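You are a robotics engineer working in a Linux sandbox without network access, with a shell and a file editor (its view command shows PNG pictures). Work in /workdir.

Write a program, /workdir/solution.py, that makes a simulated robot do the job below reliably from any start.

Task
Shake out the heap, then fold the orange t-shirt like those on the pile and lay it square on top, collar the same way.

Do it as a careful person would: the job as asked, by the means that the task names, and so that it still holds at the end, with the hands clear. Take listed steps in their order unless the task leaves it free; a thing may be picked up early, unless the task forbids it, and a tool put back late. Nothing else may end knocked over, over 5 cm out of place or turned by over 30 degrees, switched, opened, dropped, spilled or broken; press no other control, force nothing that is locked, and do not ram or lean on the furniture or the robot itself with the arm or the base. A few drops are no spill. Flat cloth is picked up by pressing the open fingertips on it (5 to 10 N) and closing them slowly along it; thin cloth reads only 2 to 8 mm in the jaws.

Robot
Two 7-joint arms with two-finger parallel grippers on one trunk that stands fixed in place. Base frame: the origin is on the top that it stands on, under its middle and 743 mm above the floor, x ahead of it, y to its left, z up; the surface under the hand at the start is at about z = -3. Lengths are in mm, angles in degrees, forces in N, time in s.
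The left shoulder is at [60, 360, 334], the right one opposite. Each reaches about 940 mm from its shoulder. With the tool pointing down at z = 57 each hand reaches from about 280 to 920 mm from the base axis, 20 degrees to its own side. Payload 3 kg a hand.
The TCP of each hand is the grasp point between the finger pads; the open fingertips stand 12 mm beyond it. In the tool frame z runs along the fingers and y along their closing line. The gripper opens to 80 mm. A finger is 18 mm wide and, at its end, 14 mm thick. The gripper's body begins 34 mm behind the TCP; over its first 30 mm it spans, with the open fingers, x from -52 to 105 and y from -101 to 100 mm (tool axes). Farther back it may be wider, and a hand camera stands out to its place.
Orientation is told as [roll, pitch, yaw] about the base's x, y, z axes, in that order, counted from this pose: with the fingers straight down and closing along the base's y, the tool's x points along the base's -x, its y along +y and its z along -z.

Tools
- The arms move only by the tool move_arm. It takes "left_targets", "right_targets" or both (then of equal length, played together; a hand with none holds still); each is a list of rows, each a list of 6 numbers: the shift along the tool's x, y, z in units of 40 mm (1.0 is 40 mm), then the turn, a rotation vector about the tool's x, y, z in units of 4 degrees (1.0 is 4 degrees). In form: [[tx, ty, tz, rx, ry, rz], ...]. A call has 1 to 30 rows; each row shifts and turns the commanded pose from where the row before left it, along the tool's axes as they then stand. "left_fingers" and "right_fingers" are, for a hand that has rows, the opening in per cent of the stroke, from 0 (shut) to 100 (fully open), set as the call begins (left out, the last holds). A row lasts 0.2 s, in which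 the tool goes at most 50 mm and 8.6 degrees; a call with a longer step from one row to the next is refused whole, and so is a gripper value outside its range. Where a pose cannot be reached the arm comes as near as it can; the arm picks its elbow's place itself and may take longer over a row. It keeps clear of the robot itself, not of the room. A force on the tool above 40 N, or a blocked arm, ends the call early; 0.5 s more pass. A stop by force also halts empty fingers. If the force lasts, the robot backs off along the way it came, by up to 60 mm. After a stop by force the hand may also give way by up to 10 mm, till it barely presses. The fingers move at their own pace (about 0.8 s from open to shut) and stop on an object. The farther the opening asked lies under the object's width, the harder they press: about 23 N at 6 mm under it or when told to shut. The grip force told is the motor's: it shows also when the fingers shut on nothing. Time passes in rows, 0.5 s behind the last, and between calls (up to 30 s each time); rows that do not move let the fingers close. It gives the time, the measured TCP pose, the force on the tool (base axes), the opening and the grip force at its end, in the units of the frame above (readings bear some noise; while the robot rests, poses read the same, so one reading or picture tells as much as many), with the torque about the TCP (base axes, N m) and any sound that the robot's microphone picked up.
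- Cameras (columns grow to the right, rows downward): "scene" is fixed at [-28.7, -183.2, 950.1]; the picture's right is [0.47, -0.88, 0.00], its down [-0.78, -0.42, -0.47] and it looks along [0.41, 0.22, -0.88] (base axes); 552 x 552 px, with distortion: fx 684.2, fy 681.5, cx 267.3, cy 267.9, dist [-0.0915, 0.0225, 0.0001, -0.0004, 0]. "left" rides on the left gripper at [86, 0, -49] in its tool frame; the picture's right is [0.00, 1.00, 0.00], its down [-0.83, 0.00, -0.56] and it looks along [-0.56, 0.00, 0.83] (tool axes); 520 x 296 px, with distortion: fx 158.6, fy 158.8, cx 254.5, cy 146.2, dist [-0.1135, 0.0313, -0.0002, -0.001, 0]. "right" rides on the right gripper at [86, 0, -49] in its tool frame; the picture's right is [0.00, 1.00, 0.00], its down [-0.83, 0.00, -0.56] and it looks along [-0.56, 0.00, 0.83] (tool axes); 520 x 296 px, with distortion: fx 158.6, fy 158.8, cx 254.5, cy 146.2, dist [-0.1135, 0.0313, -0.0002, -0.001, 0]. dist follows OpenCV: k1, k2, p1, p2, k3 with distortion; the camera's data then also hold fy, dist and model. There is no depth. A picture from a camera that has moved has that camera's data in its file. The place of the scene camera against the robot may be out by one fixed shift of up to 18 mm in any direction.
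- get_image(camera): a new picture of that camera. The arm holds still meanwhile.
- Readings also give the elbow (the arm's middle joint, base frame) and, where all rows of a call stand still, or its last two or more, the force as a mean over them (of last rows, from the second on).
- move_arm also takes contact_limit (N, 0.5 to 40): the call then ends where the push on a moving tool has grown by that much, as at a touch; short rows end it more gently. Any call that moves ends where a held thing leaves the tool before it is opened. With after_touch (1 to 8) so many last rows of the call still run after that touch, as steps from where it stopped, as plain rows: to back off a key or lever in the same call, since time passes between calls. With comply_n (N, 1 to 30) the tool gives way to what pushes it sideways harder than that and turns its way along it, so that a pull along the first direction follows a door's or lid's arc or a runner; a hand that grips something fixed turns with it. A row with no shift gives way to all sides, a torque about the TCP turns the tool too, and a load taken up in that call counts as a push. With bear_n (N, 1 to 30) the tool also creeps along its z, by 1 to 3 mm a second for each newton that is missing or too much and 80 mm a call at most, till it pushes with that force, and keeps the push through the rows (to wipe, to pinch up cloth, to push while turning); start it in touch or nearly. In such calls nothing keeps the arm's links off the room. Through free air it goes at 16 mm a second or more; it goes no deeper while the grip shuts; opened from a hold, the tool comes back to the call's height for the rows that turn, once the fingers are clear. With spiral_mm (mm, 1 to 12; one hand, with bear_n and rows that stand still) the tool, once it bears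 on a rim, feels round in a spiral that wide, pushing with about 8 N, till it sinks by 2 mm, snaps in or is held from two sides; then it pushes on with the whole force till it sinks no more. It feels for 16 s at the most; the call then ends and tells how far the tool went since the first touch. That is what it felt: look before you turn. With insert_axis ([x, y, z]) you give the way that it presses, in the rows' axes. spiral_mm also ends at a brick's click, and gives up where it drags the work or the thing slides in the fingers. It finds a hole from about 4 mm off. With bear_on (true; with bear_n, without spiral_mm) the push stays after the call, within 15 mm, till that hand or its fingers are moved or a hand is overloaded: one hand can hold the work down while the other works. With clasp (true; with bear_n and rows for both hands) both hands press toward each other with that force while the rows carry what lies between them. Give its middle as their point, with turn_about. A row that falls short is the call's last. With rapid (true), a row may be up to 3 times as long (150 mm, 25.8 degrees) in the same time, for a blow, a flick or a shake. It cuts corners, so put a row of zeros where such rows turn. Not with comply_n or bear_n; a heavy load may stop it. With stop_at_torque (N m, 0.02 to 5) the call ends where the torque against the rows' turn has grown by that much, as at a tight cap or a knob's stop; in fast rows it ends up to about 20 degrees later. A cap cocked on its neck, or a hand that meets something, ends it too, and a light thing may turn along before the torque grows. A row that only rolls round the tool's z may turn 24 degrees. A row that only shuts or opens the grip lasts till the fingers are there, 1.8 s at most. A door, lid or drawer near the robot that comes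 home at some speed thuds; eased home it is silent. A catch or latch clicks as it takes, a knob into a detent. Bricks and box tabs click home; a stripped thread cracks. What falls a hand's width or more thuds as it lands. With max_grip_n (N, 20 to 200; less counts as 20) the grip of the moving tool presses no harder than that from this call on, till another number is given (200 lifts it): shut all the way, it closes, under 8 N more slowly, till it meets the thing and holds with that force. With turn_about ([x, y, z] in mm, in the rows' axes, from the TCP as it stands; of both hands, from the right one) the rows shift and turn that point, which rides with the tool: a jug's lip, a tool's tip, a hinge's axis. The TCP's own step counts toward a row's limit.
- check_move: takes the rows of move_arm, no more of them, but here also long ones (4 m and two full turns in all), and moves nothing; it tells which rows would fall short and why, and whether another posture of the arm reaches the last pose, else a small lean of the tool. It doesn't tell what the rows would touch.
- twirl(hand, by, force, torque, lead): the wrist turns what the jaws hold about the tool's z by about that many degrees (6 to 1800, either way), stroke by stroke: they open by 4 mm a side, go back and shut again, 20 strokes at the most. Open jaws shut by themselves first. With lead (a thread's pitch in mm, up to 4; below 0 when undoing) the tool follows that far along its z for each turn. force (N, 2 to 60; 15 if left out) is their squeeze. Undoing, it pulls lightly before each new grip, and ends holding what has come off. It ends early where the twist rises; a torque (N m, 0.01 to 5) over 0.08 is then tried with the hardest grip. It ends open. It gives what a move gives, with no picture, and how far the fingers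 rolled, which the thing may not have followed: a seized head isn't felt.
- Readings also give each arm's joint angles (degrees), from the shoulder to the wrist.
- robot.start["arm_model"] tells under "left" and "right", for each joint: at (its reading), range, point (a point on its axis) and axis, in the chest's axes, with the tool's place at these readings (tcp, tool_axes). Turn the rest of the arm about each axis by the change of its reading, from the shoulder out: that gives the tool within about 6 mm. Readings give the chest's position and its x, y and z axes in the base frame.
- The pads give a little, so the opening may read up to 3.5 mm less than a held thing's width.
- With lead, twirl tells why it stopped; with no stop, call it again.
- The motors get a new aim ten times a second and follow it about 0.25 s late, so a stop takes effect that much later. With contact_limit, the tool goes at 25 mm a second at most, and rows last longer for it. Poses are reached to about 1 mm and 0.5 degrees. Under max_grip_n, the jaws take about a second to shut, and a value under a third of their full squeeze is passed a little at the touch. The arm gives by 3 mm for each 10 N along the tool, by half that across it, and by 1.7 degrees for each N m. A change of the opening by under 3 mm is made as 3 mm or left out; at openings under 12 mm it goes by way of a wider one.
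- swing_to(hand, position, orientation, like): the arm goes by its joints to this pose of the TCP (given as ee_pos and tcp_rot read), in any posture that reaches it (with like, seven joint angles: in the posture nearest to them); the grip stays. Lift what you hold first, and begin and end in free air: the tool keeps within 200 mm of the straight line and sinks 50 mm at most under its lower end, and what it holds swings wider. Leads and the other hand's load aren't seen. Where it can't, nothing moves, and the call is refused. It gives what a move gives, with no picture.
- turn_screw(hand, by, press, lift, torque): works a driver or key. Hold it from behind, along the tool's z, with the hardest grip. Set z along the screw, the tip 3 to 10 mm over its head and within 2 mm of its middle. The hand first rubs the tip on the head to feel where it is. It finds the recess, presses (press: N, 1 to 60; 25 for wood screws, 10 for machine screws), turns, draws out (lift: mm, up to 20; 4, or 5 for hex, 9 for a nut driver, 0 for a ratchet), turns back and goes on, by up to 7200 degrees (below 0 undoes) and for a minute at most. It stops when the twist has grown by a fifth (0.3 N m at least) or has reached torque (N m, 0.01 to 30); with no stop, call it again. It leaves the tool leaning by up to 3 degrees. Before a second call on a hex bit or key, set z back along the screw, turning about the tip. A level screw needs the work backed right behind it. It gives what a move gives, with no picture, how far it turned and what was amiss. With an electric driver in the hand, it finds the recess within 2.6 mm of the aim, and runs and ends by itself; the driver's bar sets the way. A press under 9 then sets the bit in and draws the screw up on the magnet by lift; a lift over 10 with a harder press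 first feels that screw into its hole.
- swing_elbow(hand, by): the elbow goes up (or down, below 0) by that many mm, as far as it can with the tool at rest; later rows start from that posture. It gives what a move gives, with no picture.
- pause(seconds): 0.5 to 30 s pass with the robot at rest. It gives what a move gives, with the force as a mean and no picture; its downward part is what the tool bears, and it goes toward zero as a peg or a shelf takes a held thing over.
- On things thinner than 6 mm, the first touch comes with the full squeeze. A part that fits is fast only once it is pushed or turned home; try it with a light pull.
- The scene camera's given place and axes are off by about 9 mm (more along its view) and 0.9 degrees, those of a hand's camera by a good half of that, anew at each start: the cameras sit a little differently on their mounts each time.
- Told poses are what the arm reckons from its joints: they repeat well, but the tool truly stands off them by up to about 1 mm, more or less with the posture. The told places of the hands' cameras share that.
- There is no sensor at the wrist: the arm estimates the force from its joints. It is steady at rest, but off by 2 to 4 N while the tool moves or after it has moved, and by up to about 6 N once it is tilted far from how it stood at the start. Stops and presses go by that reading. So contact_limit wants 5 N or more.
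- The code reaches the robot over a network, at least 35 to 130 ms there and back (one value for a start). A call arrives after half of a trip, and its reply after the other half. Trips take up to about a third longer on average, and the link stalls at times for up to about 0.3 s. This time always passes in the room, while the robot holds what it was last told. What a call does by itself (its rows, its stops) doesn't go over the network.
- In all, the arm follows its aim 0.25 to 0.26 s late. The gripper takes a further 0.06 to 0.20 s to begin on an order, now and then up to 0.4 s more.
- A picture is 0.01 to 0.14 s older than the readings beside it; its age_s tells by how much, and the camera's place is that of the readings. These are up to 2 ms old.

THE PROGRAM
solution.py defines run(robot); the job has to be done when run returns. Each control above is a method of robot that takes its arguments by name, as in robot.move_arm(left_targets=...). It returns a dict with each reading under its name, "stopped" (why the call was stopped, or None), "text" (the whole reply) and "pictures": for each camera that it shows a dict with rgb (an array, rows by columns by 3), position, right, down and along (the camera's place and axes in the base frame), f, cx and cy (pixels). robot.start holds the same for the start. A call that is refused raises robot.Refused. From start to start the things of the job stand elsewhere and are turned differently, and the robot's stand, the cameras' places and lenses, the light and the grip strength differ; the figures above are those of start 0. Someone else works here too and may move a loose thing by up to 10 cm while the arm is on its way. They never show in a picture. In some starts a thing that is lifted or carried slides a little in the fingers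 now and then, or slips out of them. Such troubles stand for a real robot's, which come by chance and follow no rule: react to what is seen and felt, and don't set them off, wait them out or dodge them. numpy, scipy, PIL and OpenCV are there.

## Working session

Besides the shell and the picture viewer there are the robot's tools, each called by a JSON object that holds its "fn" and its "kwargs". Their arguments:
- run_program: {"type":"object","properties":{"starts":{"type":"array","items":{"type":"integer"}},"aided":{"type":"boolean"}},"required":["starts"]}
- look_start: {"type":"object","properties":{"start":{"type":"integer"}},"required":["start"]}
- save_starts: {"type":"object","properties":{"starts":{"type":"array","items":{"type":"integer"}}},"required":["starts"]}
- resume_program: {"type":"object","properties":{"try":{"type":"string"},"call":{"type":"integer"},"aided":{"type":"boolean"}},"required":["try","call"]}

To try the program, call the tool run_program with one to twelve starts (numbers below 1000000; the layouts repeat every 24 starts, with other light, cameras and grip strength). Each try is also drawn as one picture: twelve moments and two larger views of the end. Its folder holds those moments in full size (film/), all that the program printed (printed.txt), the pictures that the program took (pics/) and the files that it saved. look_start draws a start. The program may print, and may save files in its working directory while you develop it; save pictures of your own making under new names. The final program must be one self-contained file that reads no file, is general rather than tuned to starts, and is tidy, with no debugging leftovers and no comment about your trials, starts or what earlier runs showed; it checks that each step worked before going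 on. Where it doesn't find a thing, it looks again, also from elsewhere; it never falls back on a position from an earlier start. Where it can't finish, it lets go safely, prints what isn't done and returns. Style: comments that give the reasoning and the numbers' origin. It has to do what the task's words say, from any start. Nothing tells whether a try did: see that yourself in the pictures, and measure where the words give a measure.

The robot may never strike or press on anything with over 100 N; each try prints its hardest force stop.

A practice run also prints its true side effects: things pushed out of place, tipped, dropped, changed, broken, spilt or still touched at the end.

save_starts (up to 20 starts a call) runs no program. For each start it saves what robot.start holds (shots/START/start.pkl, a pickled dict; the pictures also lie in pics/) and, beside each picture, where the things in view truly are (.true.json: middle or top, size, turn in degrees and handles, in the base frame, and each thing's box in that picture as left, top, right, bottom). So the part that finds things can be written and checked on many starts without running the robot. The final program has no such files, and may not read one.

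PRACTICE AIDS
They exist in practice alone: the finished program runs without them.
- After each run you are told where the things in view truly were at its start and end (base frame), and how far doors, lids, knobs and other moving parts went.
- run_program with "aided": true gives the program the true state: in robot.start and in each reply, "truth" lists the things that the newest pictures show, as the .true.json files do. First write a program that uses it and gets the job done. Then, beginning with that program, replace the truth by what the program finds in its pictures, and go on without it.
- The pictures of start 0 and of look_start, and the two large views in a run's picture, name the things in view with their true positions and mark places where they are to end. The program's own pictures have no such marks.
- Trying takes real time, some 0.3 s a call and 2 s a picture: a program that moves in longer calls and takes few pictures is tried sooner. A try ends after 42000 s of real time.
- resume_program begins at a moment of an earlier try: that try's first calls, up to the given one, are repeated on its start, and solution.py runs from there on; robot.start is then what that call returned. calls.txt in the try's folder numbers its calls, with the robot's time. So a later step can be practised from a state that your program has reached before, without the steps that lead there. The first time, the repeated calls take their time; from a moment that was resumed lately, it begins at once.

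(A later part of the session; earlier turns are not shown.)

```bash
cd /workdir && cat dev/hook.py dev/sim.py dev/simhook.py dev/fake.py dev/show.py dev/build.sh dev/ed.py dev/judge.py dev/rows.py
```

```text
# ======== dev only
import os, pickle, time, traceback
_T0=time.time(); _LOG=open('log.txt','w',buffering=1); _N=[0]; _TRUTH={}
def log(*a): print(f'[{time.time()-_T0:.0f}s]',*a,file=_LOG)
def startno(): return int(os.getcwd().split('start')[-1].split('_')[0])
np.set_printoptions(precision=1,suppress=True,linewidth=200)
_play=Arms.play
def _play2(self,rows,opening=None,**o):
    try: return _play(self,rows,opening,**o)
    finally:
        r=self.reading
        who=[f.name for f in traceback.extract_stack()[:-1] if 'follow' not in f.name][-2:]
        log(f"t={r['t']}",'>'.join(who[:2]),len(next(iter(rows.values()))),opening,{k:v for k,v in o.items() if k!='rapid'} or '',(r['stopped'] or '')[:90],*[f"{h[0]}:{np.round(self.pose(h),1).tolist()} F{r[h+'_contact_force']} w{r[h+'_gripper_width']}" for h in rows])
Arms.play=_play2
_follow=Arms.follow
def _follow2(self,ways,*a,**k):
    try: return _follow(self,ways,*a,**k)
    except Trouble as e:
        log('FAIL',e,{h:np.array(w,ndmin=2)[-1] for h,w in ways.items()},self.reading['text'].replace('\n',' | ')); raise
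Arms.follow=_follow2
def _picture(self,hand):
    r=self.robot.get_image(camera=hand)
    for t in r.get('truth') or []: _TRUTH['shirt' if t['name']=='orange t-shirt' else 'pile' if t['centre'][2]>15 else 'low']=t
    return r['pictures'][hand]
Job.picture=_picture
_look=Job.look
def _look2(self,*a,**k):
    _TRUTH.pop('shirt',None)
    c=_look(self,*a,**k); dump(self); return c
def dump(self):
    _N[0]+=1
    pickle.dump(dict(views=[(v.picture,vars(v.camera)) for v in self.views],cams={h:vars(c) for h,c in self.cameras.items()},table=(self.table.origin,self.table.angle),pile=(self.room.pile.origin,self.room.pile.angle),z=self.table_z,truth=dict(_TRUTH),t=self.arms.reading['t']),open(f'look{_N[0]:02d}.pkl','wb'))
    t=_TRUTH.get('shirt')
    log('LOOK',_N[0],t and (t['own_corners'],t['neck'],t['lies_open'],t['top_z']))
Job.look=_look2
def state():
    t=_TRUTH.get('shirt'); return t and t['lies_open']
def _can(self,ways):
    try: t=self.robot.check_move(**{hand+"_targets":self.rows(hand,way) for hand,way in ways.items()})['text']
    except self.robot.Refused as e: t='REFUSED '+str(e)
    ok=t.startswith("every row is in reach")
    if not ok: log('CHECK',t[:300].replace('\n',' | '),{h:np.round(w).tolist() for h,w in ways.items()})
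    return ok
Arms.can_follow=_can
def restore(job,f):
    d=pickle.load(open('/workdir/runs/'+f,'rb')); job.cameras={}
    for h,c in d['cams'].items(): job.cameras[h]=HandCamera.__new__(HandCamera); job.cameras[h].__dict__.update(c)
    job.table,job.table_z=Frame(*d['table']),d['z']; job.room=Room(job.table,Frame(*d['pile'])); job.touches=[d['z']+13]; _TRUTH.update(d['truth'])
_S=[0]
def snap(job,cams,name):
    for c in cams:
        _S[0]+=1; im=job.robot.get_image(camera=c)['pictures'][c]['rgb']
        cv2.imwrite(f'snap{_S[0]:02d}_{name}_{c[0]}.png',np.ascontiguousarray(np.array(im,np.uint8)[...,::-1]))
_run=run
def run(robot):
    try: _run(robot)
    except Exception as e: log(traceback.format_exc()); print('CRASH',repr(e))
# offline: kinematic robot + idealised cloth, to test the planners on all layouts
import sys,os,time,pickle; sys.path.insert(0,'/workdir/dev')
from fake import Fake
import numpy as np
def go(n):
    os.makedirs(f'/tmp/f_start{n}',exist_ok=True); os.chdir(f'/tmp/f_start{n}')
    src=open('/workdir/dev/sol.py').read()+open('/workdir/dev/hook.py').read()+open('/workdir/dev/simhook.py').read()
    open('s.py','w').write(src); g={}; exec(compile(src,f'/tmp/f_start{n}/s.py','exec'),g); t=time.time(); g['run'](Fake(int(n)%24))
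    return '%s %ds '%(n,time.time()-t)+' '.join(g['OUT'])
if __name__=='__main__':
    from multiprocessing import Pool
    for r in Pool(2).imap(go,sys.argv[1:]): print(r)

OUT=[]; ST={}; RNG=np.random.default_rng(startno())
def print(*a): OUT.append('<'+' '.join(map(str,a))[:60]+'>') if 'is folded and lies' not in a[0] else 0
_log=log
def log(*a):
    _log(*a)
    if a[0]=='READY': OUT.append(traceback.extract_stack()[-3].name[:2]+str(a[1]))
def dump(s): pass
def _survey(self):
    to,ta,po,pa=pickle.load(open('/workdir/dev/lay.pkl','rb'))[startno()%24]
    self.table=Frame(to,ta); self.room=Room(self.table,Frame(po,pa)); self.last_seen=self.room.middle; self.cameras={h:None for h in HANDS}
    import json; c=json.load(open(f'/workdir/shots/{startno()%24}/pics/000_scene.true.json'))['things'][0]['centre'][:2]
    ST.update(pts=c+Grid((0,0),90,3).xy.reshape(-1,2),front=False)
Job.survey=_survey; View=lambda *a:None; Job.check_pile=lambda *a:None
find_print=lambda v,z,g,r:g.moved(RNG.normal(size=2)*3,RNG.normal())
def _lk(self,spot,closely=False):
    self.view_closely(spot) if closely else self.view_widely(spot)
    g=Grid(self.table.origin,760,3); m=np.zeros(g.shape,bool); m[tuple(np.int32(g.index(ST['pts']).round()).T)]=1; m=~opened(~m,3)
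    c=Cloth(g,m,m*1.); c.shows_print=lambda:ST['front']; return c
Job.look=_lk
def pts(shape): return shape.grid.xy[shape.depth_map>0]
_see=Job.see
def _see2(self,shape,guess): ST.update(pts=guess.to_base(pts(shape)),front=False); return _see(self,shape,guess)
Job.see=_see2
_sl=Job.shake_and_lay
def _sl2(self,ways,opening):
    _sl(self,ways,opening); W=list(ways.values()); m=np.mean(W,0); f=Frame(m[-2,:2],angle_of(m[-1,:2]-m[-2,:2])); OUT[-1]={60:'T',50:'E',40:'G'}[opening]+OUT[-1][2:]
    if opening==60:
        s=Shape(np.array([[15,10],[-380,90],[-530,RNG.uniform(-60,60)],[-400,-90],[15,-10.]])); ST.update(pts=f.to_base(pts(s)),front=False); return
    if opening==50:
        a,b=np.array([[345,-250],[345,250.]]) if RNG.random()<.25 else np.array([[10,167],[350,-250.]])[::RNG.choice([1,-1])]
        if (FLAT.middle-a)@heading(angle_of(a-b)-90)>0: a,b=a*MIRROR,b*MIRROR
        ST['front']=RNG.random()<.5
    else:
        W.sort(key=lambda w:-f.to_local(w[-2,:2])[1]); P=pts(FLAT); P=P[(FLAT.depth(P)<24)&((abs(P[:,1])>120)&(abs(P[:,0]-180)>130))]
        a,b=(P[norm(ST['lie'].place(P)-w[0,:2]).argmin()] for w in W)
        if (FLAT.middle-a)@heading(angle_of(a-b)-90)>0: a,b=a*MIRROR,b*MIRROR; ST['front']=not ST['front']
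        OUT[-1]+='hds'[int(a[0]>200)+int(b[0]>200)]
    t=angle_of(a-b)-90; fr=f.moved(*Frame((a+b)/2,t).offset_of(Frame((0,0),0)))
    ST['lie']=Lie([*fr.to_base(FLAT.middle),fr.angle,t,(a-FLAT.middle)@heading(t) if opening==50 else 999]); ST['pts']=ST['lie'].place(pts(FLAT))
Job.shake_and_lay=_sl2
# kinematic stand-in for the robot, to catch errors offline
import sys,pickle,numpy as np
from scipy.spatial.transform import Rotation as Rot
sys.path.insert(0,'/workdir/dev')
from geo import *
class Fake:
    class Refused(Exception): pass
    def __init__(s,n):
        s.start=pickle.load(open(f'/workdir/shots/{n}/start.pkl','rb')); s.r=dict(s.start); P=survey(n)
        s.pics={'left':[P[i] for i in (0,2,4)],'right':[P[i] for i in (1,3,5)]}; s.k={'left':0,'right':0}
    def get_image(s,camera):
        import os
        if camera=='scene': return {'pictures':s.start['pictures']}
        if os.environ.get('LOOK'): return {'pictures':{camera:pickle.load(open('/workdir/runs/'+os.environ['LOOK'],'rb'))['views'][camera=='right'][0]}}
        k=s.k[camera]; s.k[camera]+=1
        return {'pictures':{camera:s.pics[camera][k if k<3 else 0]}}
    def check_move(s,**a): return {'text':'every row is in reach'}
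    def swing_to(s,hand,position,orientation,like):
        r=s.r=dict(s.r); r[hand+'_ee_pos']=position; r[hand+'_tcp_rot']=orientation; return r
    def move_arm(s,**a):
        r=s.r=dict(s.r); D=np.diag([-1.,1,-1]); lim=3 if a.get('rapid') else 1
        for h in('left','right'):
            if h+'_targets' not in a: continue
            p=np.array(r[h+'_ee_pos']); R=Rot.from_euler('xyz',r[h+'_tcp_rot'],degrees=True).as_matrix()@D
            for row in np.array(a[h+'_targets'],float):
                if np.linalg.norm(row[:3])*40>50*lim or np.linalg.norm(row[3:])*4>8.6*lim: raise s.Refused(str(row))
                p=p+R@row[:3]*40; R=R@Rot.from_rotvec(row[3:]*4,degrees=True).as_matrix()
            n=len(a[h+'_targets'])
            r[h+'_ee_pos']=p.round(1).tolist(); r[h+'_tcp_rot']=Rot.from_matrix(R@D).as_euler('xyz',degrees=True).tolist()
            r[h+'_contact_force']=[0,0,7*(p[2]<12)]
            if h+'_fingers' in a: r[h+'_gripper_width']=max(4,a[h+'_fingers']*.8)
        r['t']=round(r['t']+n*.2+.6,1)
        return r
if __name__=='__main__':
    import os,time
    for n in sys.argv[1:]:
        os.makedirs(f'/tmp/f_start{n}',exist_ok=True); os.chdir(f'/tmp/f_start{n}')
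        g={}; exec(compile(open('/workdir/solution.py').read(),'/workdir/solution.py','exec'),g); t=time.time(); print(n,end=' '); g['run'](Fake(int(n)%24)); print(round(time.time()-t,1))
# show.py out cols size dir[:looks]... : top-down maps of saved looks with mask, fit and truth
import sys,pickle,glob,os; sys.path.insert(0,'/workdir/dev')
from sol import *
from tile import tile
def loadlook(f):
    d=pickle.load(open(f,'rb')); V=[]
    for p,c in d['views']:
        cam=HandCamera.__new__(HandCamera); cam.__dict__.update(c); V.append(View(p,cam))
    d['V']=V; d['table']=Frame(*d['table']); d['pile']=Frame(*d['pile']); return d
def rgbmap(v,xy,z):
    o=[]
    for k in range(3):
        l=np.float32(v.picture['rgb'][...,k]); l[v.camera.blind]=np.nan; v.layers['t']=l; o.append(v.on_plane('t',xy,z))
    return np.stack(o,-1)
def topdown(d,g,z=None):
    V=sorted(d['V'],key=lambda v:norm(v.position[:2]-g.xy.mean((0,1))))
    im=None
    for v in V:
        m=rgbmap(v,g.xy,d['z']+4 if z is None else z); im=m if im is None else np.where(np.isnan(im),m,im)
    return np.ascontiguousarray(np.nan_to_num(im).astype(np.uint8)[...,::-1])
def draw(f,size=300,fit=True,reach=400):
    d=loadlook(f); c=find_cloth(d['V'],d['table'],d['z'],d['pile'])
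    g=Grid(c.middle if c else (400,0),reach,2*reach/size); im=topdown(d,g); txt=''
    def pl(p,col): cv2.polylines(im,[np.int32(g.index(p)[:,::-1]*16)],True,col,1,cv2.LINE_AA,4)
    if c and fit:
        for p in c.edge[::2]: cv2.circle(im,tuple(np.int32(g.index(p)[::-1].round()).tolist()),0,(0,0,0),-1)
        if c.area>80000:
            lie=fit_lie(c); pl(lie.place(SHIRT_EDGE),(255,255,0)); txt=' m%.0f'%lie.misfit(c)
        txt+=' a%.0f p%.1f'%(c.area/1000,c.print_area()/1000)
    t=d['truth'].get('shirt')
    if t:
        for p,col in zip(t['own_corners']+[t['neck']],[(255,0,0),(255,0,0),(0,255,0),(0,255,0),(255,0,255)]): cv2.circle(im,tuple(np.int32(g.index(p[:2])[::-1].round()).tolist()),2,col,-1)
    return im[::-1,::-1],f.split('start')[-1].replace('/look',':')[:-4]+txt
if __name__=='__main__':
    fs=[]
    for a in sys.argv[4:]:
        dd,_,ks=a.partition(':'); al=sorted(glob.glob(dd+'/look*.pkl'))
        fs+=eval('al[%s]'%ks) if ':' in ks else [al[int(k)-(int(k)>0)] for k in ks.split(',')] if ks else al
    r=[draw(f,int(sys.argv[3]),not os.environ.get('NOFIT'),int(os.environ.get('REACH',400))) for f in fs]
    tile([x[0] for x in r],int(sys.argv[2]),sys.argv[1],[x[1] for x in r])
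#!/bin/bash
# build.sh [devhook.py]: joins the parts into solution.py
cd /workdir; cat src/[0-9]*.py > dev/sol.py; cat dev/sol.py "$@" > solution.py; python3 -m py_compile solution.py
def sub(f,a,b):
    s=open(f).read(); assert a in s,(f,a); open(f,'w').write(s.replace(a,b))
def between(f,a,b,new):
    s=open(f).read(); i=s.index(a); j=s.index(b,i) if b else len(s); open(f,'w').write(s[:i]+new+s[j:])
B,A,V,S,P,J=['/workdir/src/'+n+'.py' for n in ('10_base','20_arms','30_vision','35_shirt','40_plan','50_job')]
import sys,pickle,glob; sys.path.insert(0,'/workdir/dev')
import numpy as np
def judge(T):
    s,p=T['shirt'],T['pile']; c=np.array(s['corners'])[:,:2]; a=np.radians(p['yaw']+90); R=np.array([[np.cos(a),np.sin(a)],[-np.sin(a),np.cos(a)]])
    l=(c-p['centre'][:2])@R.T; e=[l[1]-l[0],l[2]-l[1]]; e.sort(key=lambda v:-abs(v[0])); ang=(np.degrees(np.arctan2(e[0][1],e[0][0]))+90)%180-90
    n=(np.array(s['neck'][:2])-p['centre'][:2])@R.T
    return 'size %.0fx%.0f mid %s turn %.0f x[%.0f %.0f] y[%.0f %.0f] neck %s top %.0f open %.2f'%(np.linalg.norm(e[0]),np.linalg.norm(e[1]),l.mean(0).round(),ang,l[:,0].min(),l[:,0].max(),l[:,1].min(),l[:,1].max(),n.round(),s['top_z'],s['lies_open'])
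if __name__=='__main__':
    for f in sys.argv[1:]: print(f[5:],judge(pickle.load(open(f,'rb'))['truth']))
# rows.py out size maxcols first dirs... : one row of looks per run
import sys; sys.path.insert(0,'/workdir/dev')
from show import *
from multiprocessing import Pool
size,cols,first=map(int,sys.argv[2:5])
def one(f): return draw(f,size,not os.environ.get('NOFIT'),int(os.environ.get('REACH',360))) if f else (np.zeros((size+1,size+1,3),np.uint8),'')
fs=[]
for d in sys.argv[5:]: fs+=(sorted(glob.glob(d+'/look*.pkl'))[first:]+[None]*cols)[:cols]
r=Pool(2).map(one,fs)
tile([cv2.resize(np.ascontiguousarray(x[0]),(size,size)) for x in r],cols,sys.argv[1],[x[1] for x in r])
```

```bash
cd /workdir && python3 - <<'E'
import sys; sys.path.insert(0,'dev')
from ed import *
sub('dev/hook.py',"def log(*a): print(f'[{time.time()-_T0:.0f}s]',*a,file=_LOG)","def log(*a): _LOG.write(f'[{time.time()-_T0:.0f}s] '+' '.join(map(str,a))+'\\n')")
sub('dev/show.py',"SHIRT_EDGE","FLAT.edge")
sub('dev/show.py',"txt+=' a%.0f p%.1f'%(c.area/1000,c.print_area()/1000)","txt+=' a%.0f p%d'%(c.area/1000,c.shows_print())")
E
bash dev/build.sh dev/hook.py; export OMP_NUM_THREADS=1 OPENBLAS_NUM_THREADS=1; time python3 dev/sim.py 1 17 2>&1 | tail -20; tail -15 /tmp/f_start1/log.txt | cut -c1-220
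```

```text
1 5s T38 E-31 G-9d fo-6 sl-1 fo8 sl-28 fo8 sl-49 ca-1
17 42s T40 E26 G40h fo45 fo8 sl11 fo17 sl-28 sl-21 sl-21 sl-21 sl-21 <Not done: the folded shirt lies 684 mm off the pile's edges>
[5s] swing left [ 491.7  -77.4   -5.  -118.9   -9.    -5. ] 230.6 [11.4, -14.4, 8.0, 131.1, 2.2, 63.3, 18.1] None
[5s] swing right [ 405.2 -234.1   -5.    61.1   -8.4    5. ] 230.6 [4.4, -6.8, 2.6, 125.0, 0.4, 61.7, 6.8] None
[5s] READY -1 ['left', 'right']
[5s] t=232.4 pinch>press 6 40   l:[491.7, -77.4, -95.0, -118.9, -9.0, -5.0] F[0, 0, np.int64(7)] w40.0 r:[405.2, -234.1, -95.0, 61.1, -8.4, 5.0] F[0, 0, np.int64(7)] w40.0
[5s] t=238.4 press>touch 27 None {'contact_limit': 6}  l:[491.7, -77.4, -137.0, -118.9, -9.0, -5.0] F[0, 0, np.int64(7)] w40.0 r:[405.2, -234.1, -137.0, 61.1, -8.4, 5.0] F[0, 0, np.int64(7)] w40.0
[5s] t=239.4 carry>pinch 2 0 {'max_grip_n': 20}  l:[482.9, -72.6, -137.0, -118.9, -9.0, -5.0] F[0, 0, np.int64(7)] w4 r:[396.4, -229.3, -137.0, 61.1, -8.4, 5.0] F[0, 0, np.int64(7)] w4
[5s] t=245.4 carry>bear 27 None   l:[505.7, 352.9, 185.8, -120.0, -9.0, -0.0] F[0, 0, np.int64(0)] w4 r:[416.2, 197.9, 185.8, 60.0, -8.7, 0.0] F[0, 0, np.int64(0)] w4
[5s] t=250.2 carry>bear 21 None   l:[707.9, 236.2, -38.9, -120.0, -9.0, -5.0] F[0, 0, np.int64(7)] w4 r:[618.4, 81.2, -38.9, 60.0, -9.0, 5.0] F[0, 0, np.int64(7)] w4
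[5s] t=251.6 stack>carry 4 None   l:[738.7, 218.4, -67.0, -120.0, -9.0, -15.0] F[0, 0, np.int64(7)] w4 r:[649.2, 63.4, -67.0, 60.0, -9.0, 15.0] F[0, 0, np.int64(7)] w4
[5s] t=253.2 carry>release 5 32   l:[760.4, 205.9, -61.0, -120.0, -9.0, -15.0] F[0, 0, np.int64(7)] w32.0 r:[670.9, 50.9, -61.0, 60.0, -9.0, 15.0] F[0, 0, np.int64(7)] w32.0
[5s] t=255.4 release>rise 8 None   l:[760.4, 205.9, 150.0, -120.0, -9.0, -15.0] F[0, 0, np.int64(0)] w32.0 r:[670.9, 50.9, 150.0, 60.0, -9.0, 15.0] F[0, 0, np.int64(0)] w32.0
[5s] swing right [ 400. -480.  400.    0.    0.    0.] 255.4 [4.4, -6.8, 2.6, 125.0, 0.4, 61.7, 6.8] None
[5s] swing left [669.3 194.4 280.    0.   17.    0. ] 255.4 [11.4, -14.4, 8.0, 131.1, 2.2, 63.3, 18.1] None
[5s] t=256.2 view>stay 1 80   l:[669.3, 194.4, 280.0, 0.0, 17.0, 0.0] F[0, 0, np.int64(0)] w80.0
[5s] STACK (array([-2.6,  0.3]), -0.1995008516414032) (array([-1.8,  0.3]), -0.19950085164137477) 2.190746648752736
real	0m43.112s
user	0m46.995s
sys	0m0.301s
```

```bash
cd /workdir && python3 - <<'E'
import sys; sys.path.insert(0,'dev')
from ed import *
sub('dev/fake.py',"            n=len(a[h+'_targets'])\n","            n=len(a[h+'_targets']); p[2]=max(p[2],11)\n")
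E
export OMP_NUM_THREADS=1 OPENBLAS_NUM_THREADS=1; time python3 dev/sim.py $(seq 0 23) 2>&1 | tail -30; grep -E "eased|SLID|STACK|READY" /tmp/f_start17/log.txt | cut -c1-200 | head -50
```

```text
0 14s T40 E31 G30d fo26 fo-1 fo-5 ca-63 dr0
1 5s T38 E-31 G-9d fo-6 sl-1 fo8 sl-28 fo8 sl-49 ca-1
2 4s T40 E38 G21s fo22 fo-11 sl8 fo11 ca-6 dr0
3 4s T37 E3 G10d fo10 sl5 fo16 sl-16 fo12 <Not done: the folded shirt lies 517 mm off the pile's edges>
4 5s T28 E-16 G-14d fo-8 sl-18 sl-13 sl-13 sl-14 <Beginning anew: a fold could not be made> <Not done: the shirt is not folded and on the pile>
5 11s T38 E28 G14s fo52 sl25 fo31 sl9 fo18 sl-37 ca-65 dr0
6 6s T19 E-13 G-10d G-8d fo-14 sl-79 sl-68 sl-60 sl-59 <Beginning anew: a fold could not be made> <Not done: the shirt is not folded and on the pile>
7 4s T40 E20 G2s fo13 sl9 fo15 sl-7 fo9 dr0
8 5s T31 E-27 G-32d G-11d fo-7 fo-7 sl-1 fo4 <Not done: the folded shirt lies 531 mm off the pile's edges>
9 9s T-3 T38 E-18 G-65s G-23d G-13d fo-1 sl-42 fo-8 sl5 fo2 sl-50 ca-11
10 5s T36 E-3 G16d fo23 sl5 fo17 sl-16 fo7 ca-5
11 39s T40 E37 G-1s fo24 fo-3 fo12 sl-38 sl-21 sl-20 sl-20 sl-20 <Not done: the folded shirt lies 695 mm off the pile's edges>
12 5s T22 T37 T37 E-14 G-8d fo-10 fo-11 <Beginning anew: there is no room to work on the shirt> <Not done: the shirt is not folded and on the pile>
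13 5s T30 E-20 G-17s fo-5 sl-14 fo-6 sl-17 fo7 ca-4
14 13s T37 E14 G14d fo18 sl19 fo32 fo-5 ca-38 dr0
15 10s T37 E26 G15s fo28 sl22 fo28 sl-10 fo13 sl-46 ca-41 dr0
16 11s T37 E29 G3s fo24 sl27 fo29 sl9 fo11 ca-60 dr0
17 39s T40 E26 G40h fo45 fo8 sl11 fo17 sl-28 sl-21 sl-21 sl-21 sl-21 <Not done: the folded shirt lies 684 mm off the pile's edges>
18 8s T38 E27 G30d fo32 fo-2 fo-4 ca-46 dr0
19 8s T34 T34 T34 T34 T35 T34 T34 T34 <Beginning anew: the shirt would not lie flat> <Not done: the shirt is not folded and on the pile>
20 5s T24 T34 E8 G13h fo5 sl-3 fo13 sl-9 fo11 sl-45 ca-1
21 4s T35 E25 G25d fo33 fo2 sl12 fo19 sl-46 ca-15
22 9s T17 E30 G39h fo34 fo10 sl15 fo21 ca-29 dr0
23 4s T-1 E18 G-8s sl-9 sl-3 sl-2 sl0 <Beginning anew: a fold could not be made> <Not done: the shirt is not folded and on the pile>
[1s] READY 40 ['left']
[1s] READY 26 ['right', 'left']
[3s] READY 40 ['left', 'right']
[3s] READY 45 ['right', 'left']
[3s] READY 8 ['left', 'right']
[4s] READY 11 ['left', 'right']
[4s] SLID (array([  -9.8, -181.4]), 34.01713947837669)
[4s] READY 17 ['left', 'right']
[5s] eased -89 [-19.8 215.1 -64.8 169.3  74.1 -65.2  67.3] ['right', 'left'] 18 -41.649227142333984
[6s] eased -88 [-85.6 218.7 -58.3 169.5  76.9 -56.   82.4] ['right', 'left'] 25 -41.91120147705078
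[8s] eased -172 [ -0.    0.    0.  115.4 220.3  91.7  80.3] ['right', 'left'] 25 -69.18807220458984
[10s] eased -71 [-44.  240.3 -54.3 159.   55.4 -37.3  70.9] ['right', 'left'] 25 -34.76741409301758
[11s] eased -73 [-45.2 273.6 -41.8 145.1  68.8 -26.5  64. ] ['right', 'left'] 19 -44.406822204589844
[12s] eased -147 [ -4.8   9.2  29.1  48.5 214.8  90.3  98.7] ['right', 'left'] 23 -77.73010648985837
[12s] READY -28 ['right']
[12s] SLID (array([ 3.3, -4.3]), -33.94287721690182)
[13s] STACK (array([1.4, 3.1]), -0.24060779806717392) (array([486.5, 654. ]), -0.04993115948548166) 654.0996185618877
[14s] eased -79 [-207.2  152.8  -25.1  196.2   79.   -69.1   83.3] ['right', 'left'] 25 -39.39216995239258
[15s] eased -90 [-127.9   56.   -22.1  155.    75.7  -54.3   64.8] ['right', 'left'] 25 -40.672454833984375
[17s] eased -78 [-119.7   84.6  -54.5  125.4   69.9  -24.5   72.7] ['right', 'left'] 22 -27.517730712890625
[18s] eased -79 [-119.6  108.2  -40.4  139.2   62.6  -32.5   63.5] ['right', 'left'] 25 -47.7103157043457
[18s] READY -21 ['right']
[18s] SLID (array([ 3. , -0.9]), 0.7461907255459437)
[18s] STACK (array([ 3.5, -1.1]), 0.9065082995931277) (array([493.1, 652.1]), 1.6027678656536182) 655.520064970781
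[20s] eased -90 [-181.6  132.4  -33.7  169.9   78.1  -62.7   55. ] ['right', 'left'] 21 -42.16888427734375
[21s] eased -87 [-119.8   59.3  -22.1  158.    78.2  -52.1   71.4] ['right', 'left'] 25 -41.693092346191406
[23s] eased -71 [-117.9   86.9  -47.7  127.6   61.9  -30.1   77.4] ['right', 'left'] 25 -26.363075256347656
[24s] eased -66 [-125.1  109.9  -38.9  155.8   56.9  -45.7   72.4] ['right', 'left'] 20 -28.101585388183594
[25s] READY -21 ['right']
[25s] SLID (array([ 0.6, -1.3]), -0.5781355899824234)
[25s] STACK (array([-2.4, 11.3]), 0.5719298206165604) (array([491.2, 662. ]), 1.5965620962877551) 665.4813904608563
[26s] eased -80 [-142.5  142.5  -25.1  199.2   72.1  -95.8   66.3] ['right', 'left'] 23 -38.07843780517578
[28s] eased -86 [-122.9   60.3  -22.1  160.    74.8  -54.4   71.8] ['right', 'left'] 23 -41.7961540222168
[30s] eased -70 [-125.6   82.3  -48.5  134.5   61.5  -29.2   75.3] ['right', 'left'] 25 -26.378501892089844
[31s] eased -70 [-121.7  105.4  -38.9  150.3   56.4  -50.2   71.8] ['right', 'left'] 25 -32.7572021484375
[32s] READY -21 ['right']
[32s] SLID (array([ 0.6, -1.3]), -0.5781355899824234)
[32s] STACK (array([2.4, 9.7]), 0.002148170934162863) (array([494.1, 670.5]), 1.0205746772394946) 672.7026992471917
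[34s] eased -78 [-210.1  138.   -14.2  195.2   73.5  -73.8   77.2] ['right', 'left'] 25 -41.36434555053711
[35s] eased -88 [-118.2   45.8  -23.6  148.8   76.3  -48.5   70. ] ['right', 'left'] 25 -42.57677459716797
[37s] eased -79 [-135.5   86.1  -48.2  126.    67.   -23.3   70.5] ['right', 'left'] 25 -32.895721435546875
[39s] eased -66 [-138.2  100.7  -37.7  155.7   61.3  -42.9   73.4] ['right', 'left'] 25 -27.821277618408203
[39s] READY -21 ['right']
[39s] SLID (array([-0.9,  1.2]), 0.46827206972591284)
[39s] STACK (array([5.7, 6.1]), 1.0778930891469827) (array([498.7, 678. ]), 2.56673983611239) 683.523654313238
real	2m5.706s
user	4m1.799s
sys	0m1.578s
```

```bash
cd /workdir && python3 - <<'E'
import sys; sys.path.insert(0,'dev')
from ed import *
sub('dev/simhook.py',"    c=Cloth(g,m,m*1.); c.shows_print=lambda:ST['front']; return c",
"    c=Cloth(g,m,m*1.); c.shows_print=lambda:ST['front']; TR.append(('c',c.edge)); pickle.dump(TR,open('tr.pkl','wb')); return c")
sub('dev/simhook.py',"OUT=[];","TR=[]; OUT=[];")
open('dev/simhook.py','a').write('''
_gr=Job.get_ready
def get_ready(self,*a):
    w=_gr(self,*a)
    if w: TR.append(('w',w))
    return w
Job.get_ready=get_ready
''')
sub('dev/simhook.py',"traceback.extract_stack()[-3]","traceback.extract_stack()[-4]")
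open('dev/simshow.py','w').write('''# simshow.py out cols size N.. : outlines of the offline runs
import sys,pickle; sys.path.insert(0,'/workdir/dev')
from sol import *
from tile import tile
size=int(sys.argv[3]); ims=[]
for n in sys.argv[4:]:
    to,ta,po,pa=pickle.load(open('/workdir/dev/lay.pkl','rb'))[int(n)%24]
    g=Grid((300,0),760,1520/size); im=np.full(g.shape+(3,),255,np.uint8)
    def pl(p,col,closed=True,t=1): cv2.polylines(im,[np.int32(g.index(p)[:,::-1]*16)],closed,col,t,cv2.LINE_AA,4)
    pl(Frame(to,ta).to_base(box(-600,600,-400,400)),(0,0,0)); P=Frame(po,pa); pl(P.to_base(PILE_OUTLINE),(0,0,0),t=2); pl(P.to_base([[0,0],[130,0]]),(0,0,0),t=2)
    for f in ROBOT_FEET: pl(f,(90,90,90))
    T=[e for k,e in pickle.load(open(f'/tmp/f_start{n}/tr.pkl','rb')) if k=='c']
    for e in T:
        a=cv2.contourArea(np.float32(e)); 
        col=(200,200,200) if e is T[0] else (0,0,255) if a>160000 else (0,160,0) if a>120000 else (255,0,0) if a>90000 else (200,0,200)
        pl(e,col)
    ims.append(np.ascontiguousarray(im[::-1,::-1]))
tile(ims,int(sys.argv[2]),sys.argv[1],sys.argv[4:])
''')
E
export OMP_NUM_THREADS=1 OPENBLAS_NUM_THREADS=1; time python3 dev/sim.py $(seq 0 23) >/dev/null 2>&1; python3 dev/simshow.py view/sim.png 6 320 $(seq 0 23)
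```

```text
real	1m59.710s
user	3m51.368s
sys	0m1.336s
```

View /workdir/view/sim.png

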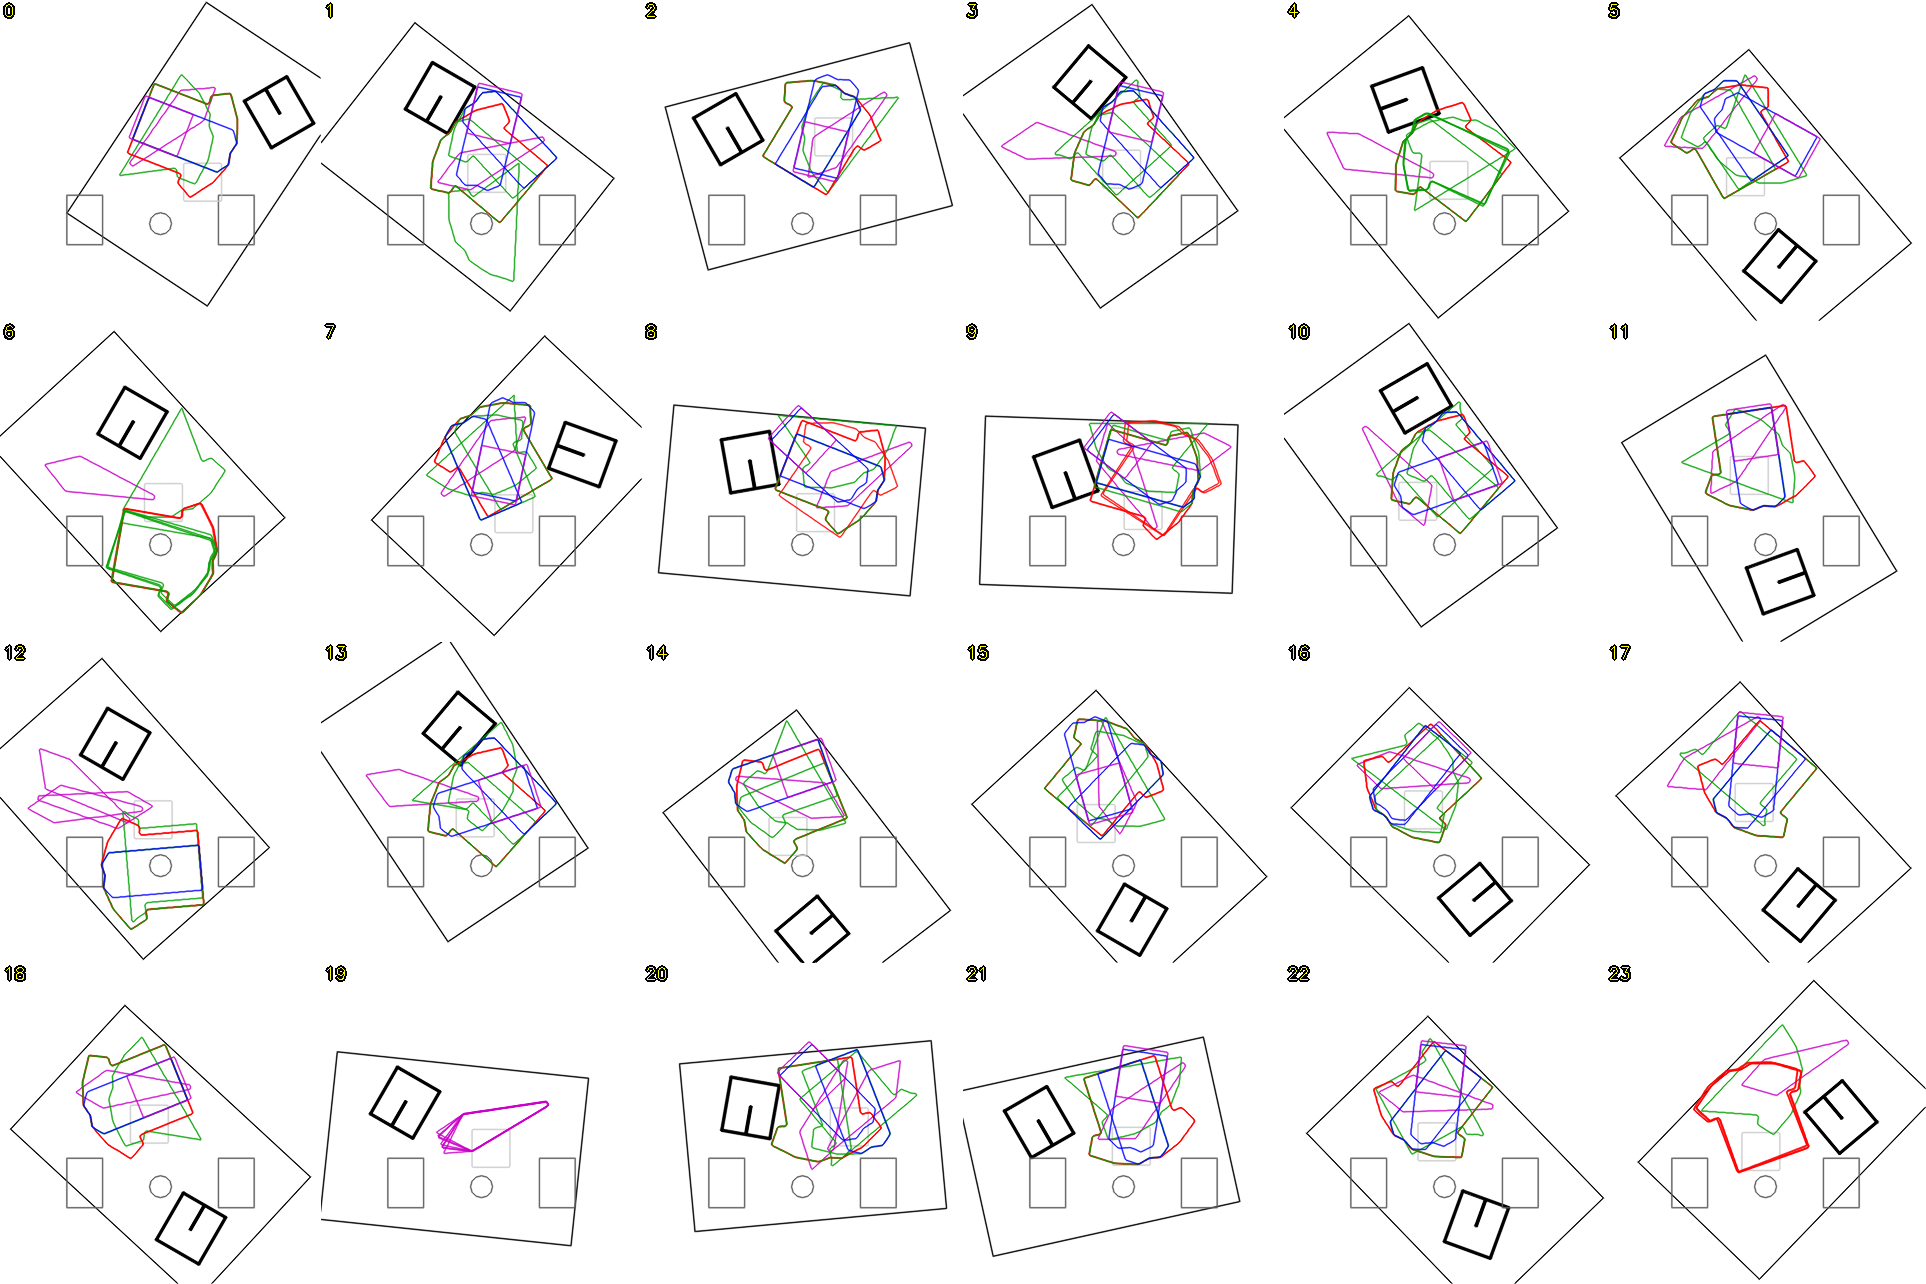

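```bash
cd /workdir && python3 - <<'E'
import sys; sys.path.insert(0,'dev')
from ed import *
sub(P,"        self.for_cloth = np.float32(np.minimum(on_table + OVERHANG, from_things))\n",
"        # The open shirt stays before the mast: it doesn't fit between that and an arm's foot.\n        self.for_cloth = np.float32(np.min([on_table + OVERHANG, from_things, grid.xy[..., 0] + 20], 0))\n")
E
bash dev/build.sh dev/hook.py
grep -E "PLANS|LIE|READY|FOLD|SLID|FLAT" /tmp/f_start19/log.txt | head -8 | cut -c1-200;  grep -E "PLANS|LIE|READY|FOLD|SLID|FLAT" /tmp/f_start23/log.txt | cut -c1-200; grep -E "PLANS|LIE|READY|FOLD|SLID|FLAT" /tmp/f_start4/log.txt | cut -c1-200
```

```text
[1s] PLANS 60 [34.3 34.3 31.4 31.4 31.4 28.1]
[1s] READY 34 ['left']
[1s] PLANS 50 []
[2s] PLANS 60 [34.3 28.4 28.1 28.  28.  26.8]
[2s] READY 34 ['left']
[3s] PLANS 50 []
[3s] PLANS 60 [33.5 29.1 28.7 28.7 27.4 26. ]
[3s] READY 34 ['left']
[1s] PLANS 60 [-1.4 -1.6 -1.6 -4.8 -4.8 -5.1]
[1s] READY -1 ['right']
[1s] PLANS 50 [18.1 17.8 17.4  6.7 -0.1 -5.7]
[1s] READY 18 ['left', 'right']
[2s] LIE [521.5  64.4 265.9 140.8  65.6] 0.6391622511154672 123759 True
[3s] PLANS 40 [ -7.9  -8.7 -10.1 -10.2 -10.6 -13.3]
[3s] READY -8 ['left', 'right']
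[3s] FLAT False flaw 2.3174396226121416 [ -3.9 -39.6]
[3s] FOLD [128.  -38.9  19.5] -28.31745147705078 [np.float64(-28.31745147705078), np.float64(-68.52809294657541)]
[3s] READY -9 ['left', 'right']
[3s] SLID (array([-2.5,  3.8]), 0.06147752904405479)
[3s] FOLD [ 124.6  -36.1 -340.4] -34.15211868286133 [np.float64(-34.15211868286133), np.float64(-67.98304145979498)]
[4s] READY -3 ['left', 'right']
[4s] SLID (array([9.8, 1.2]), 1.56362763933339)
[4s] FOLD [133.5 -31.6  21.1] -27.40719985961914 [np.float64(-27.40719985961914), np.float64(-71.42473553397318)]
[4s] READY -2 ['left', 'right']
[4s] SLID (array([-3.6,  1.2]), -0.0800369653549069)
[4s] FOLD [ 129.8  -31.7 -339. ] -29.64582061767578 [np.float64(-29.64582061767578), np.float64(-72.94016428447745)]
[5s] READY 0 ['left', 'right']
[5s] SLID (array([ 3.7, -1. ]), 1.0052778023738256)
[1s] PLANS 60 [28.  27.9 27.9 25.5 25.4 25.4]
[1s] READY 28 ['left']
[1s] PLANS 50 [-16.3 -32. ]
[1s] READY -16 ['right', 'left']
[2s] LIE [264.8 -63.5 352.2 219.4  65.5] 0.5921543482920995 123183 True
[3s] PLANS 40 [-13.7 -14.1 -16.  -26.  -26.9 -27.2]
[3s] READY -14 ['left', 'right']
[3s] FLAT False flaw 1.0711185732714332 [-85.8  -3.4]
[3s] FOLD [ 150.3 -209.2   52.7] -7.850531234828679 [np.float64(-184.8313668666641), np.float64(-7.850531234828679)]
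[3s] READY -8 ['right', 'left']
[3s] FOLD [ 150.4 -209.2   52.7] -88.63747570341518 [np.float64(-88.63747570341518), np.float64(-283.01829948980117)]
[3s] READY -18 ['left', 'right']
[3s] SLID (array([  21.2, -115.5]), 13.630338968329909)
[3s] FOLD [ 255.4 -262.1 -293.6] -24.94836896734212 [np.float64(-24.94836896734212), np.float64(-262.0012748866884)]
[4s] READY -13 ['left', 'right']
[4s] SLID (array([-2.,  4.]), -0.7539353231204586)
[4s] FOLD [ 251.  -262.2 -294.4] -23.05288964096468 [np.float64(-23.05288964096468), np.float64(-263.4724157911701)]
[4s] READY -13 ['left', 'right']
[4s] SLID (array([-3.5,  8.4]), -1.57823965860905)
[4s] FOLD [ 241.8 -261.7 -295.9] -14.513757729209743 [np.float64(-14.513757729209743), np.float64(-266.3851793221779)]
[4s] READY -14 ['left', 'right']
[4s] SLID (array([  5. , -11.2]), 2.528940883486655)
```

```bash
cd /workdir && cat >> dev/hook.py <<'E'
def why(room,ways):
    W={hand: np.array(ways.get(hand, PARKED[hand][None]),ndmin=2) for hand in HANDS}
    c=dict(zip('mastL mastR selfL selfR arms jointL jointR'.split(),clearances(W)))
    for h,w in ways.items():
        c['pile'+h[0]]=room.over_pile(w); c['fing'+h[0]]=room.grid.sample(room.for_fingers,w[:1,:2])
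        sp=norm(elbow_and_wrist(h,w)[1]-SHOULDER[h]); c['far'+h[0]]=WRIST_SPAN[1]-sp-.01; c['near'+h[0]]=sp-WRIST_SPAN[0]-.01
    return ' '.join(f'{k}@{v.argmin()}={v.min():.0f}' for k,v in sorted(c.items(),key=lambda kv:kv[1].min())[:3])
E
python3 - <<'E'
import sys; sys.path.insert(0,'dev')
from ed import *
sub(J,"log('READY', round(score), list(ways))","log('READY', round(score), list(ways), why(self.room, ways))")
sub(J,"[p[0] for p in plans])\n            ways = self.room","why(self.room, max(plans, key=lambda p: p[0])[1]))\n            ways = self.room")
E
bash dev/build.sh dev/hook.py; export OMP_NUM_THREADS=1 OPENBLAS_NUM_THREADS=1; python3 dev/sim.py 1 3 4 6 8 9 12 13 23 19; for n in 23 4 6 12 1; do grep -E "READY|FOLD|SLID|FLAT" /tmp/f_start$n/log.txt | cut -c1-200; done
```

```text
1 5s T37 E-30 G-11s fo-7 sl-12 sl-2 sl-3 fo-12 sl-16 fo-3 ca0
3 8s T37 E-1 G9d fo14 sl5 fo17 sl-18 fo7 sl-42 ca-15 dr-1
4 4s T28 E-32 G-14d fo-10 sl-18 sl-12 sl-13 sl-14 <Beginning anew: a fold could not be made> <Not done: the shirt is not folded and on the pile>
6 9s T19 E-20 G-47s G-22s G-22s G-22s G-22s G-22s <Beginning anew: the shirt would not lie flat> <Not done: the shirt is not folded and on the pile>
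8 10s T31 E-21 G-10d G-9d fo-6 sl4 fo10 sl-13 fo13 sl-46 ca-36
9 8s T-3 T39 E-19 G-65s G-25d G-13d fo-5 fo-11 sl3 fo7 sl-50 ca-11
12 7s T22 T37 T37 T37 T36 T37 T36 T36 <Beginning anew: the shirt would not lie flat> <Not done: the shirt is not folded and on the pile>
13 7s T30 T37 T38 T37 T37 T38 T38 T37 <Beginning anew: the shirt would not lie flat> <Not done: the shirt is not folded and on the pile>
23 4s T-1 E20 G-8s sl-13 sl-2 sl-1 sl-1 <Beginning anew: a fold could not be made> <Not done: the shirt is not folded and on the pile>
19 7s T36 T36 T35 T36 T36 T36 T35 T35 <Beginning anew: the shirt would not lie flat> <Not done: the shirt is not folded and on the pile>
[1s] READY -1 ['right'] mastR@0=-8 jointR@0=11 fingr@0=15
[1s] READY 20 ['left', 'right'] farr@12=18 jointR@12=18 jointL@11=30
[2s] READY -8 ['left', 'right'] pilel@0=8 mastL@8=18 jointR@0=30
[3s] FLAT False flaw 1.60497709602177 [ -1.9 -42.8]
[3s] FOLD [135.2 -36.5  20. ] -24.2886962890625 mastR@4=-24 fingl@0=-0 jointL@0=12
[3s] READY -13 ['left', 'right'] piler@0=-6 jointR@0=32 nearr@0=53
[3s] SLID (array([-3.7,  4.9]), -0.11425522956517398)
[3s] FOLD [ 130.3  -33.2 -340.1] -29.351131439208984 mastR@4=-29 fingl@0=2 jointL@0=10
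[4s] READY -2 ['left', 'right'] piler@0=-0 jointR@4=32 nearr@4=53
[4s] SLID (array([-2.1,  0.9]), 0.7906874694508588)
[4s] FOLD [ 128.3  -32.9 -339.3] -31.639808654785156 mastR@4=-32 fingl@0=3 jointL@0=7
[4s] READY -1 ['left', 'right'] piler@4=1 jointR@4=32 nearr@4=53
[4s] SLID (array([2.9, 0.3]), -0.5015618519038298)
[4s] FOLD [ 131.   -31.4 -339.8] -29.331634521484375 mastR@4=-29 fingl@0=-1 jointL@0=7
[4s] READY -1 ['left', 'right'] piler@0=1 jointR@4=32 nearr@4=53
[4s] SLID (array([-3.7, -0.1]), 1.1424566876455629)
[1s] READY 28 ['left'] mastL@0=1 jointL@10=31 nearl@10=32
[1s] READY -32 ['right', 'left'] jointR@12=-15 mastL@12=-9 jointL@10=4
[3s] READY -14 ['left', 'right'] jointR@10=5 nearr@10=5 mastR@8=6
[3s] FLAT False flaw 1.8525351486551926 [-96.2  -2.4]
[3s] FOLD [ 134.5 -201.4   49.9] -9.793894375603742 jointR@4=-10 nearr@3=-3 jointL@6=13
[3s] READY -10 ['right', 'left'] jointR@4=-10 nearr@3=-3 jointL@6=13
[3s] FOLD [ 134.6 -201.3   49.9] -99.81781850644869 jointL@0=-100 nearl@0=-54 mastR@0=-48
[3s] READY -18 ['left', 'right'] pilel@4=8 jointR@0=27 nearr@0=46
[3s] SLID (array([  26.3, -119.5]), 16.115692665747872)
[3s] FOLD [ 243.1 -258.  -293.9] -18.73412651720909 pilel@5=-19 jointL@0=-13 jointR@2=-13
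[4s] READY -12 ['left', 'right'] pilel@4=8 fingl@0=19 jointR@4=32
[4s] SLID (array([ 1.5, -7.1]), 0.06207905714904882)
[4s] FOLD [ 250.1 -259.4 -293.9] -25.4343072902103 pilel@5=-25 jointL@0=-11 jointR@2=-11
[4s] READY -13 ['left', 'right'] pilel@0=8 fingl@0=14 jointR@0=32
[4s] SLID (array([-3.2,  0.3]), -0.9788695383742265)
[4s] FOLD [ 248.6 -262.1 -294.8] -20.23249237566901 pilel@5=-20 jointR@2=-12 jointL@0=-10
[5s] READY -14 ['left', 'right'] pilel@0=8 fingl@0=12 jointR@4=32
[5s] SLID (array([ 1.4, -0.6]), 0.09316108474416751)
[1s] READY 19 ['left'] mastL@0=-8 jointL@10=32 nearl@10=32
[1s] READY -20 ['left', 'right'] jointL@12=-8 mastL@8=-8 selfL@4=4
[2s] READY -47 ['left', 'right'] jointR@0=-13 mastL@0=-5 nearr@1=-1
[3s] FLAT False flaw 1.9899914998283361 [-11.4 -61.3]
[4s] READY -22 ['left', 'right'] fingr@0=-32 mastR@8=0 nearr@9=7
[4s] FLAT False flaw 1.5965445567115304 [-11.4 -54.5]
[5s] READY -22 ['left', 'right'] fingr@0=-36 mastR@8=0 nearr@9=7
[5s] FLAT False flaw 2.3045464117459726 [-11.4 -57.5]
[7s] READY -22 ['left', 'right'] fingr@0=-36 mastR@8=0 nearr@9=7
[7s] FLAT False flaw 2.3045464117459726 [-11.4 -57.5]
[8s] READY -22 ['left', 'right'] fingr@0=-36 mastR@8=0 nearr@9=7
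[8s] FLAT False flaw 2.3045464117459726 [-11.4 -57.5]
[9s] READY -22 ['left', 'right'] fingr@0=-36 mastR@8=0 nearr@9=7
[1s] READY 22 ['left'] mastL@0=-6 jointL@11=30 nearl@10=35
[2s] READY 37 ['left'] jointL@12=33 nearl@10=35 fingl@0=61
[3s] READY 37 ['left'] jointL@12=30 nearl@9=35 pilel@0=44
[4s] READY 37 ['left'] nearl@9=32 jointL@9=32 selfL@9=60
[5s] READY 36 ['left'] jointL@11=30 nearl@10=35 selfL@9=48
[6s] READY 37 ['left'] jointL@12=33 nearl@10=35 fingl@0=67
[7s] READY 36 ['left'] jointL@12=30 nearl@9=35 selfL@9=57
[8s] READY 36 ['left'] nearl@9=32 jointL@9=32 selfL@9=60
[1s] READY 37 ['left'] mastL@0=30 jointL@11=30 nearl@10=35
[1s] READY -30 ['left', 'right'] selfL@4=-15 nearl@9=-11 jointL@9=-11
[3s] READY -11 ['left', 'right'] mastR@8=23 arms@2=25 fingl@0=29
[3s] FLAT False flaw 1.5049464830415218 [-16.6   0.4]
[3s] FOLD [163.5  12.  329.1] -6.6883697509765625 mastL@3=-7 jointR@0=-4 arms@0=9
[3s] READY -7 ['left', 'right'] mastL@3=-7 jointR@0=-4 arms@0=8
[3s] FOLD [163.6  11.9 329.1] -21.426116268948213 fingr@0=-21 piler@0=-11 jointL@1=26
[3s] READY -12 ['right', 'left'] arms@4=-0 fingr@0=20 mastL@1=28
[3s] SLID (array([  -2.2, -122.6]), 0.9869999787750317)
[3s] FOLD [ 99.1 -92.3 -29.9] -15.89486312866211 mastL@4=-16 jointR@5=-2 piler@0=6
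[4s] READY -2 ['right', 'left'] arms@4=-1 fingr@0=7 jointR@0=47
[4s] SLID (array([-0.5, -0.3]), 0.13467896973816096)
[4s] FOLD [ 98.6 -92.5 -29.7] -16.24468994140625 mastL@4=-16 jointR@5=-2 piler@0=5
[4s] READY -3 ['right', 'left'] arms@0=-1 fingr@0=7 jointR@0=47
[4s] SLID (array([3.8, 5.3]), -0.6130762505866869)
[4s] FOLD [104.6 -89.9 -30.3] -12.105812072753906 mastL@4=-12 jointR@5=-1 piler@0=4
[4s] READY -12 ['right', 'left'] mastL@4=-12 jointR@5=-1 piler@0=4
[4s] FOLD [104.7 -90.  -30.3] -56.463761701883826 fingr@0=-56 fingl@0=-34 mastR@6=-24
[5s] READY -16 ['right', 'left'] fingr@0=1 pilel@4=20 mastL@0=46
[5s] SLID (array([ 18.2, 318.7]), -43.41520935514211)
[5s] FOLD [281.4 175.7 -73.7] -2.74725341796875 arms@6=-3 fingl@0=6 pilel@5=16
[5s] READY -3 ['right', 'left'] arms@6=-3 fingl@0=6 pilel@5=8
[6s] READY 0 ['left', 'right'] farl@9=16 jointL@9=16 jointR@0=27
```

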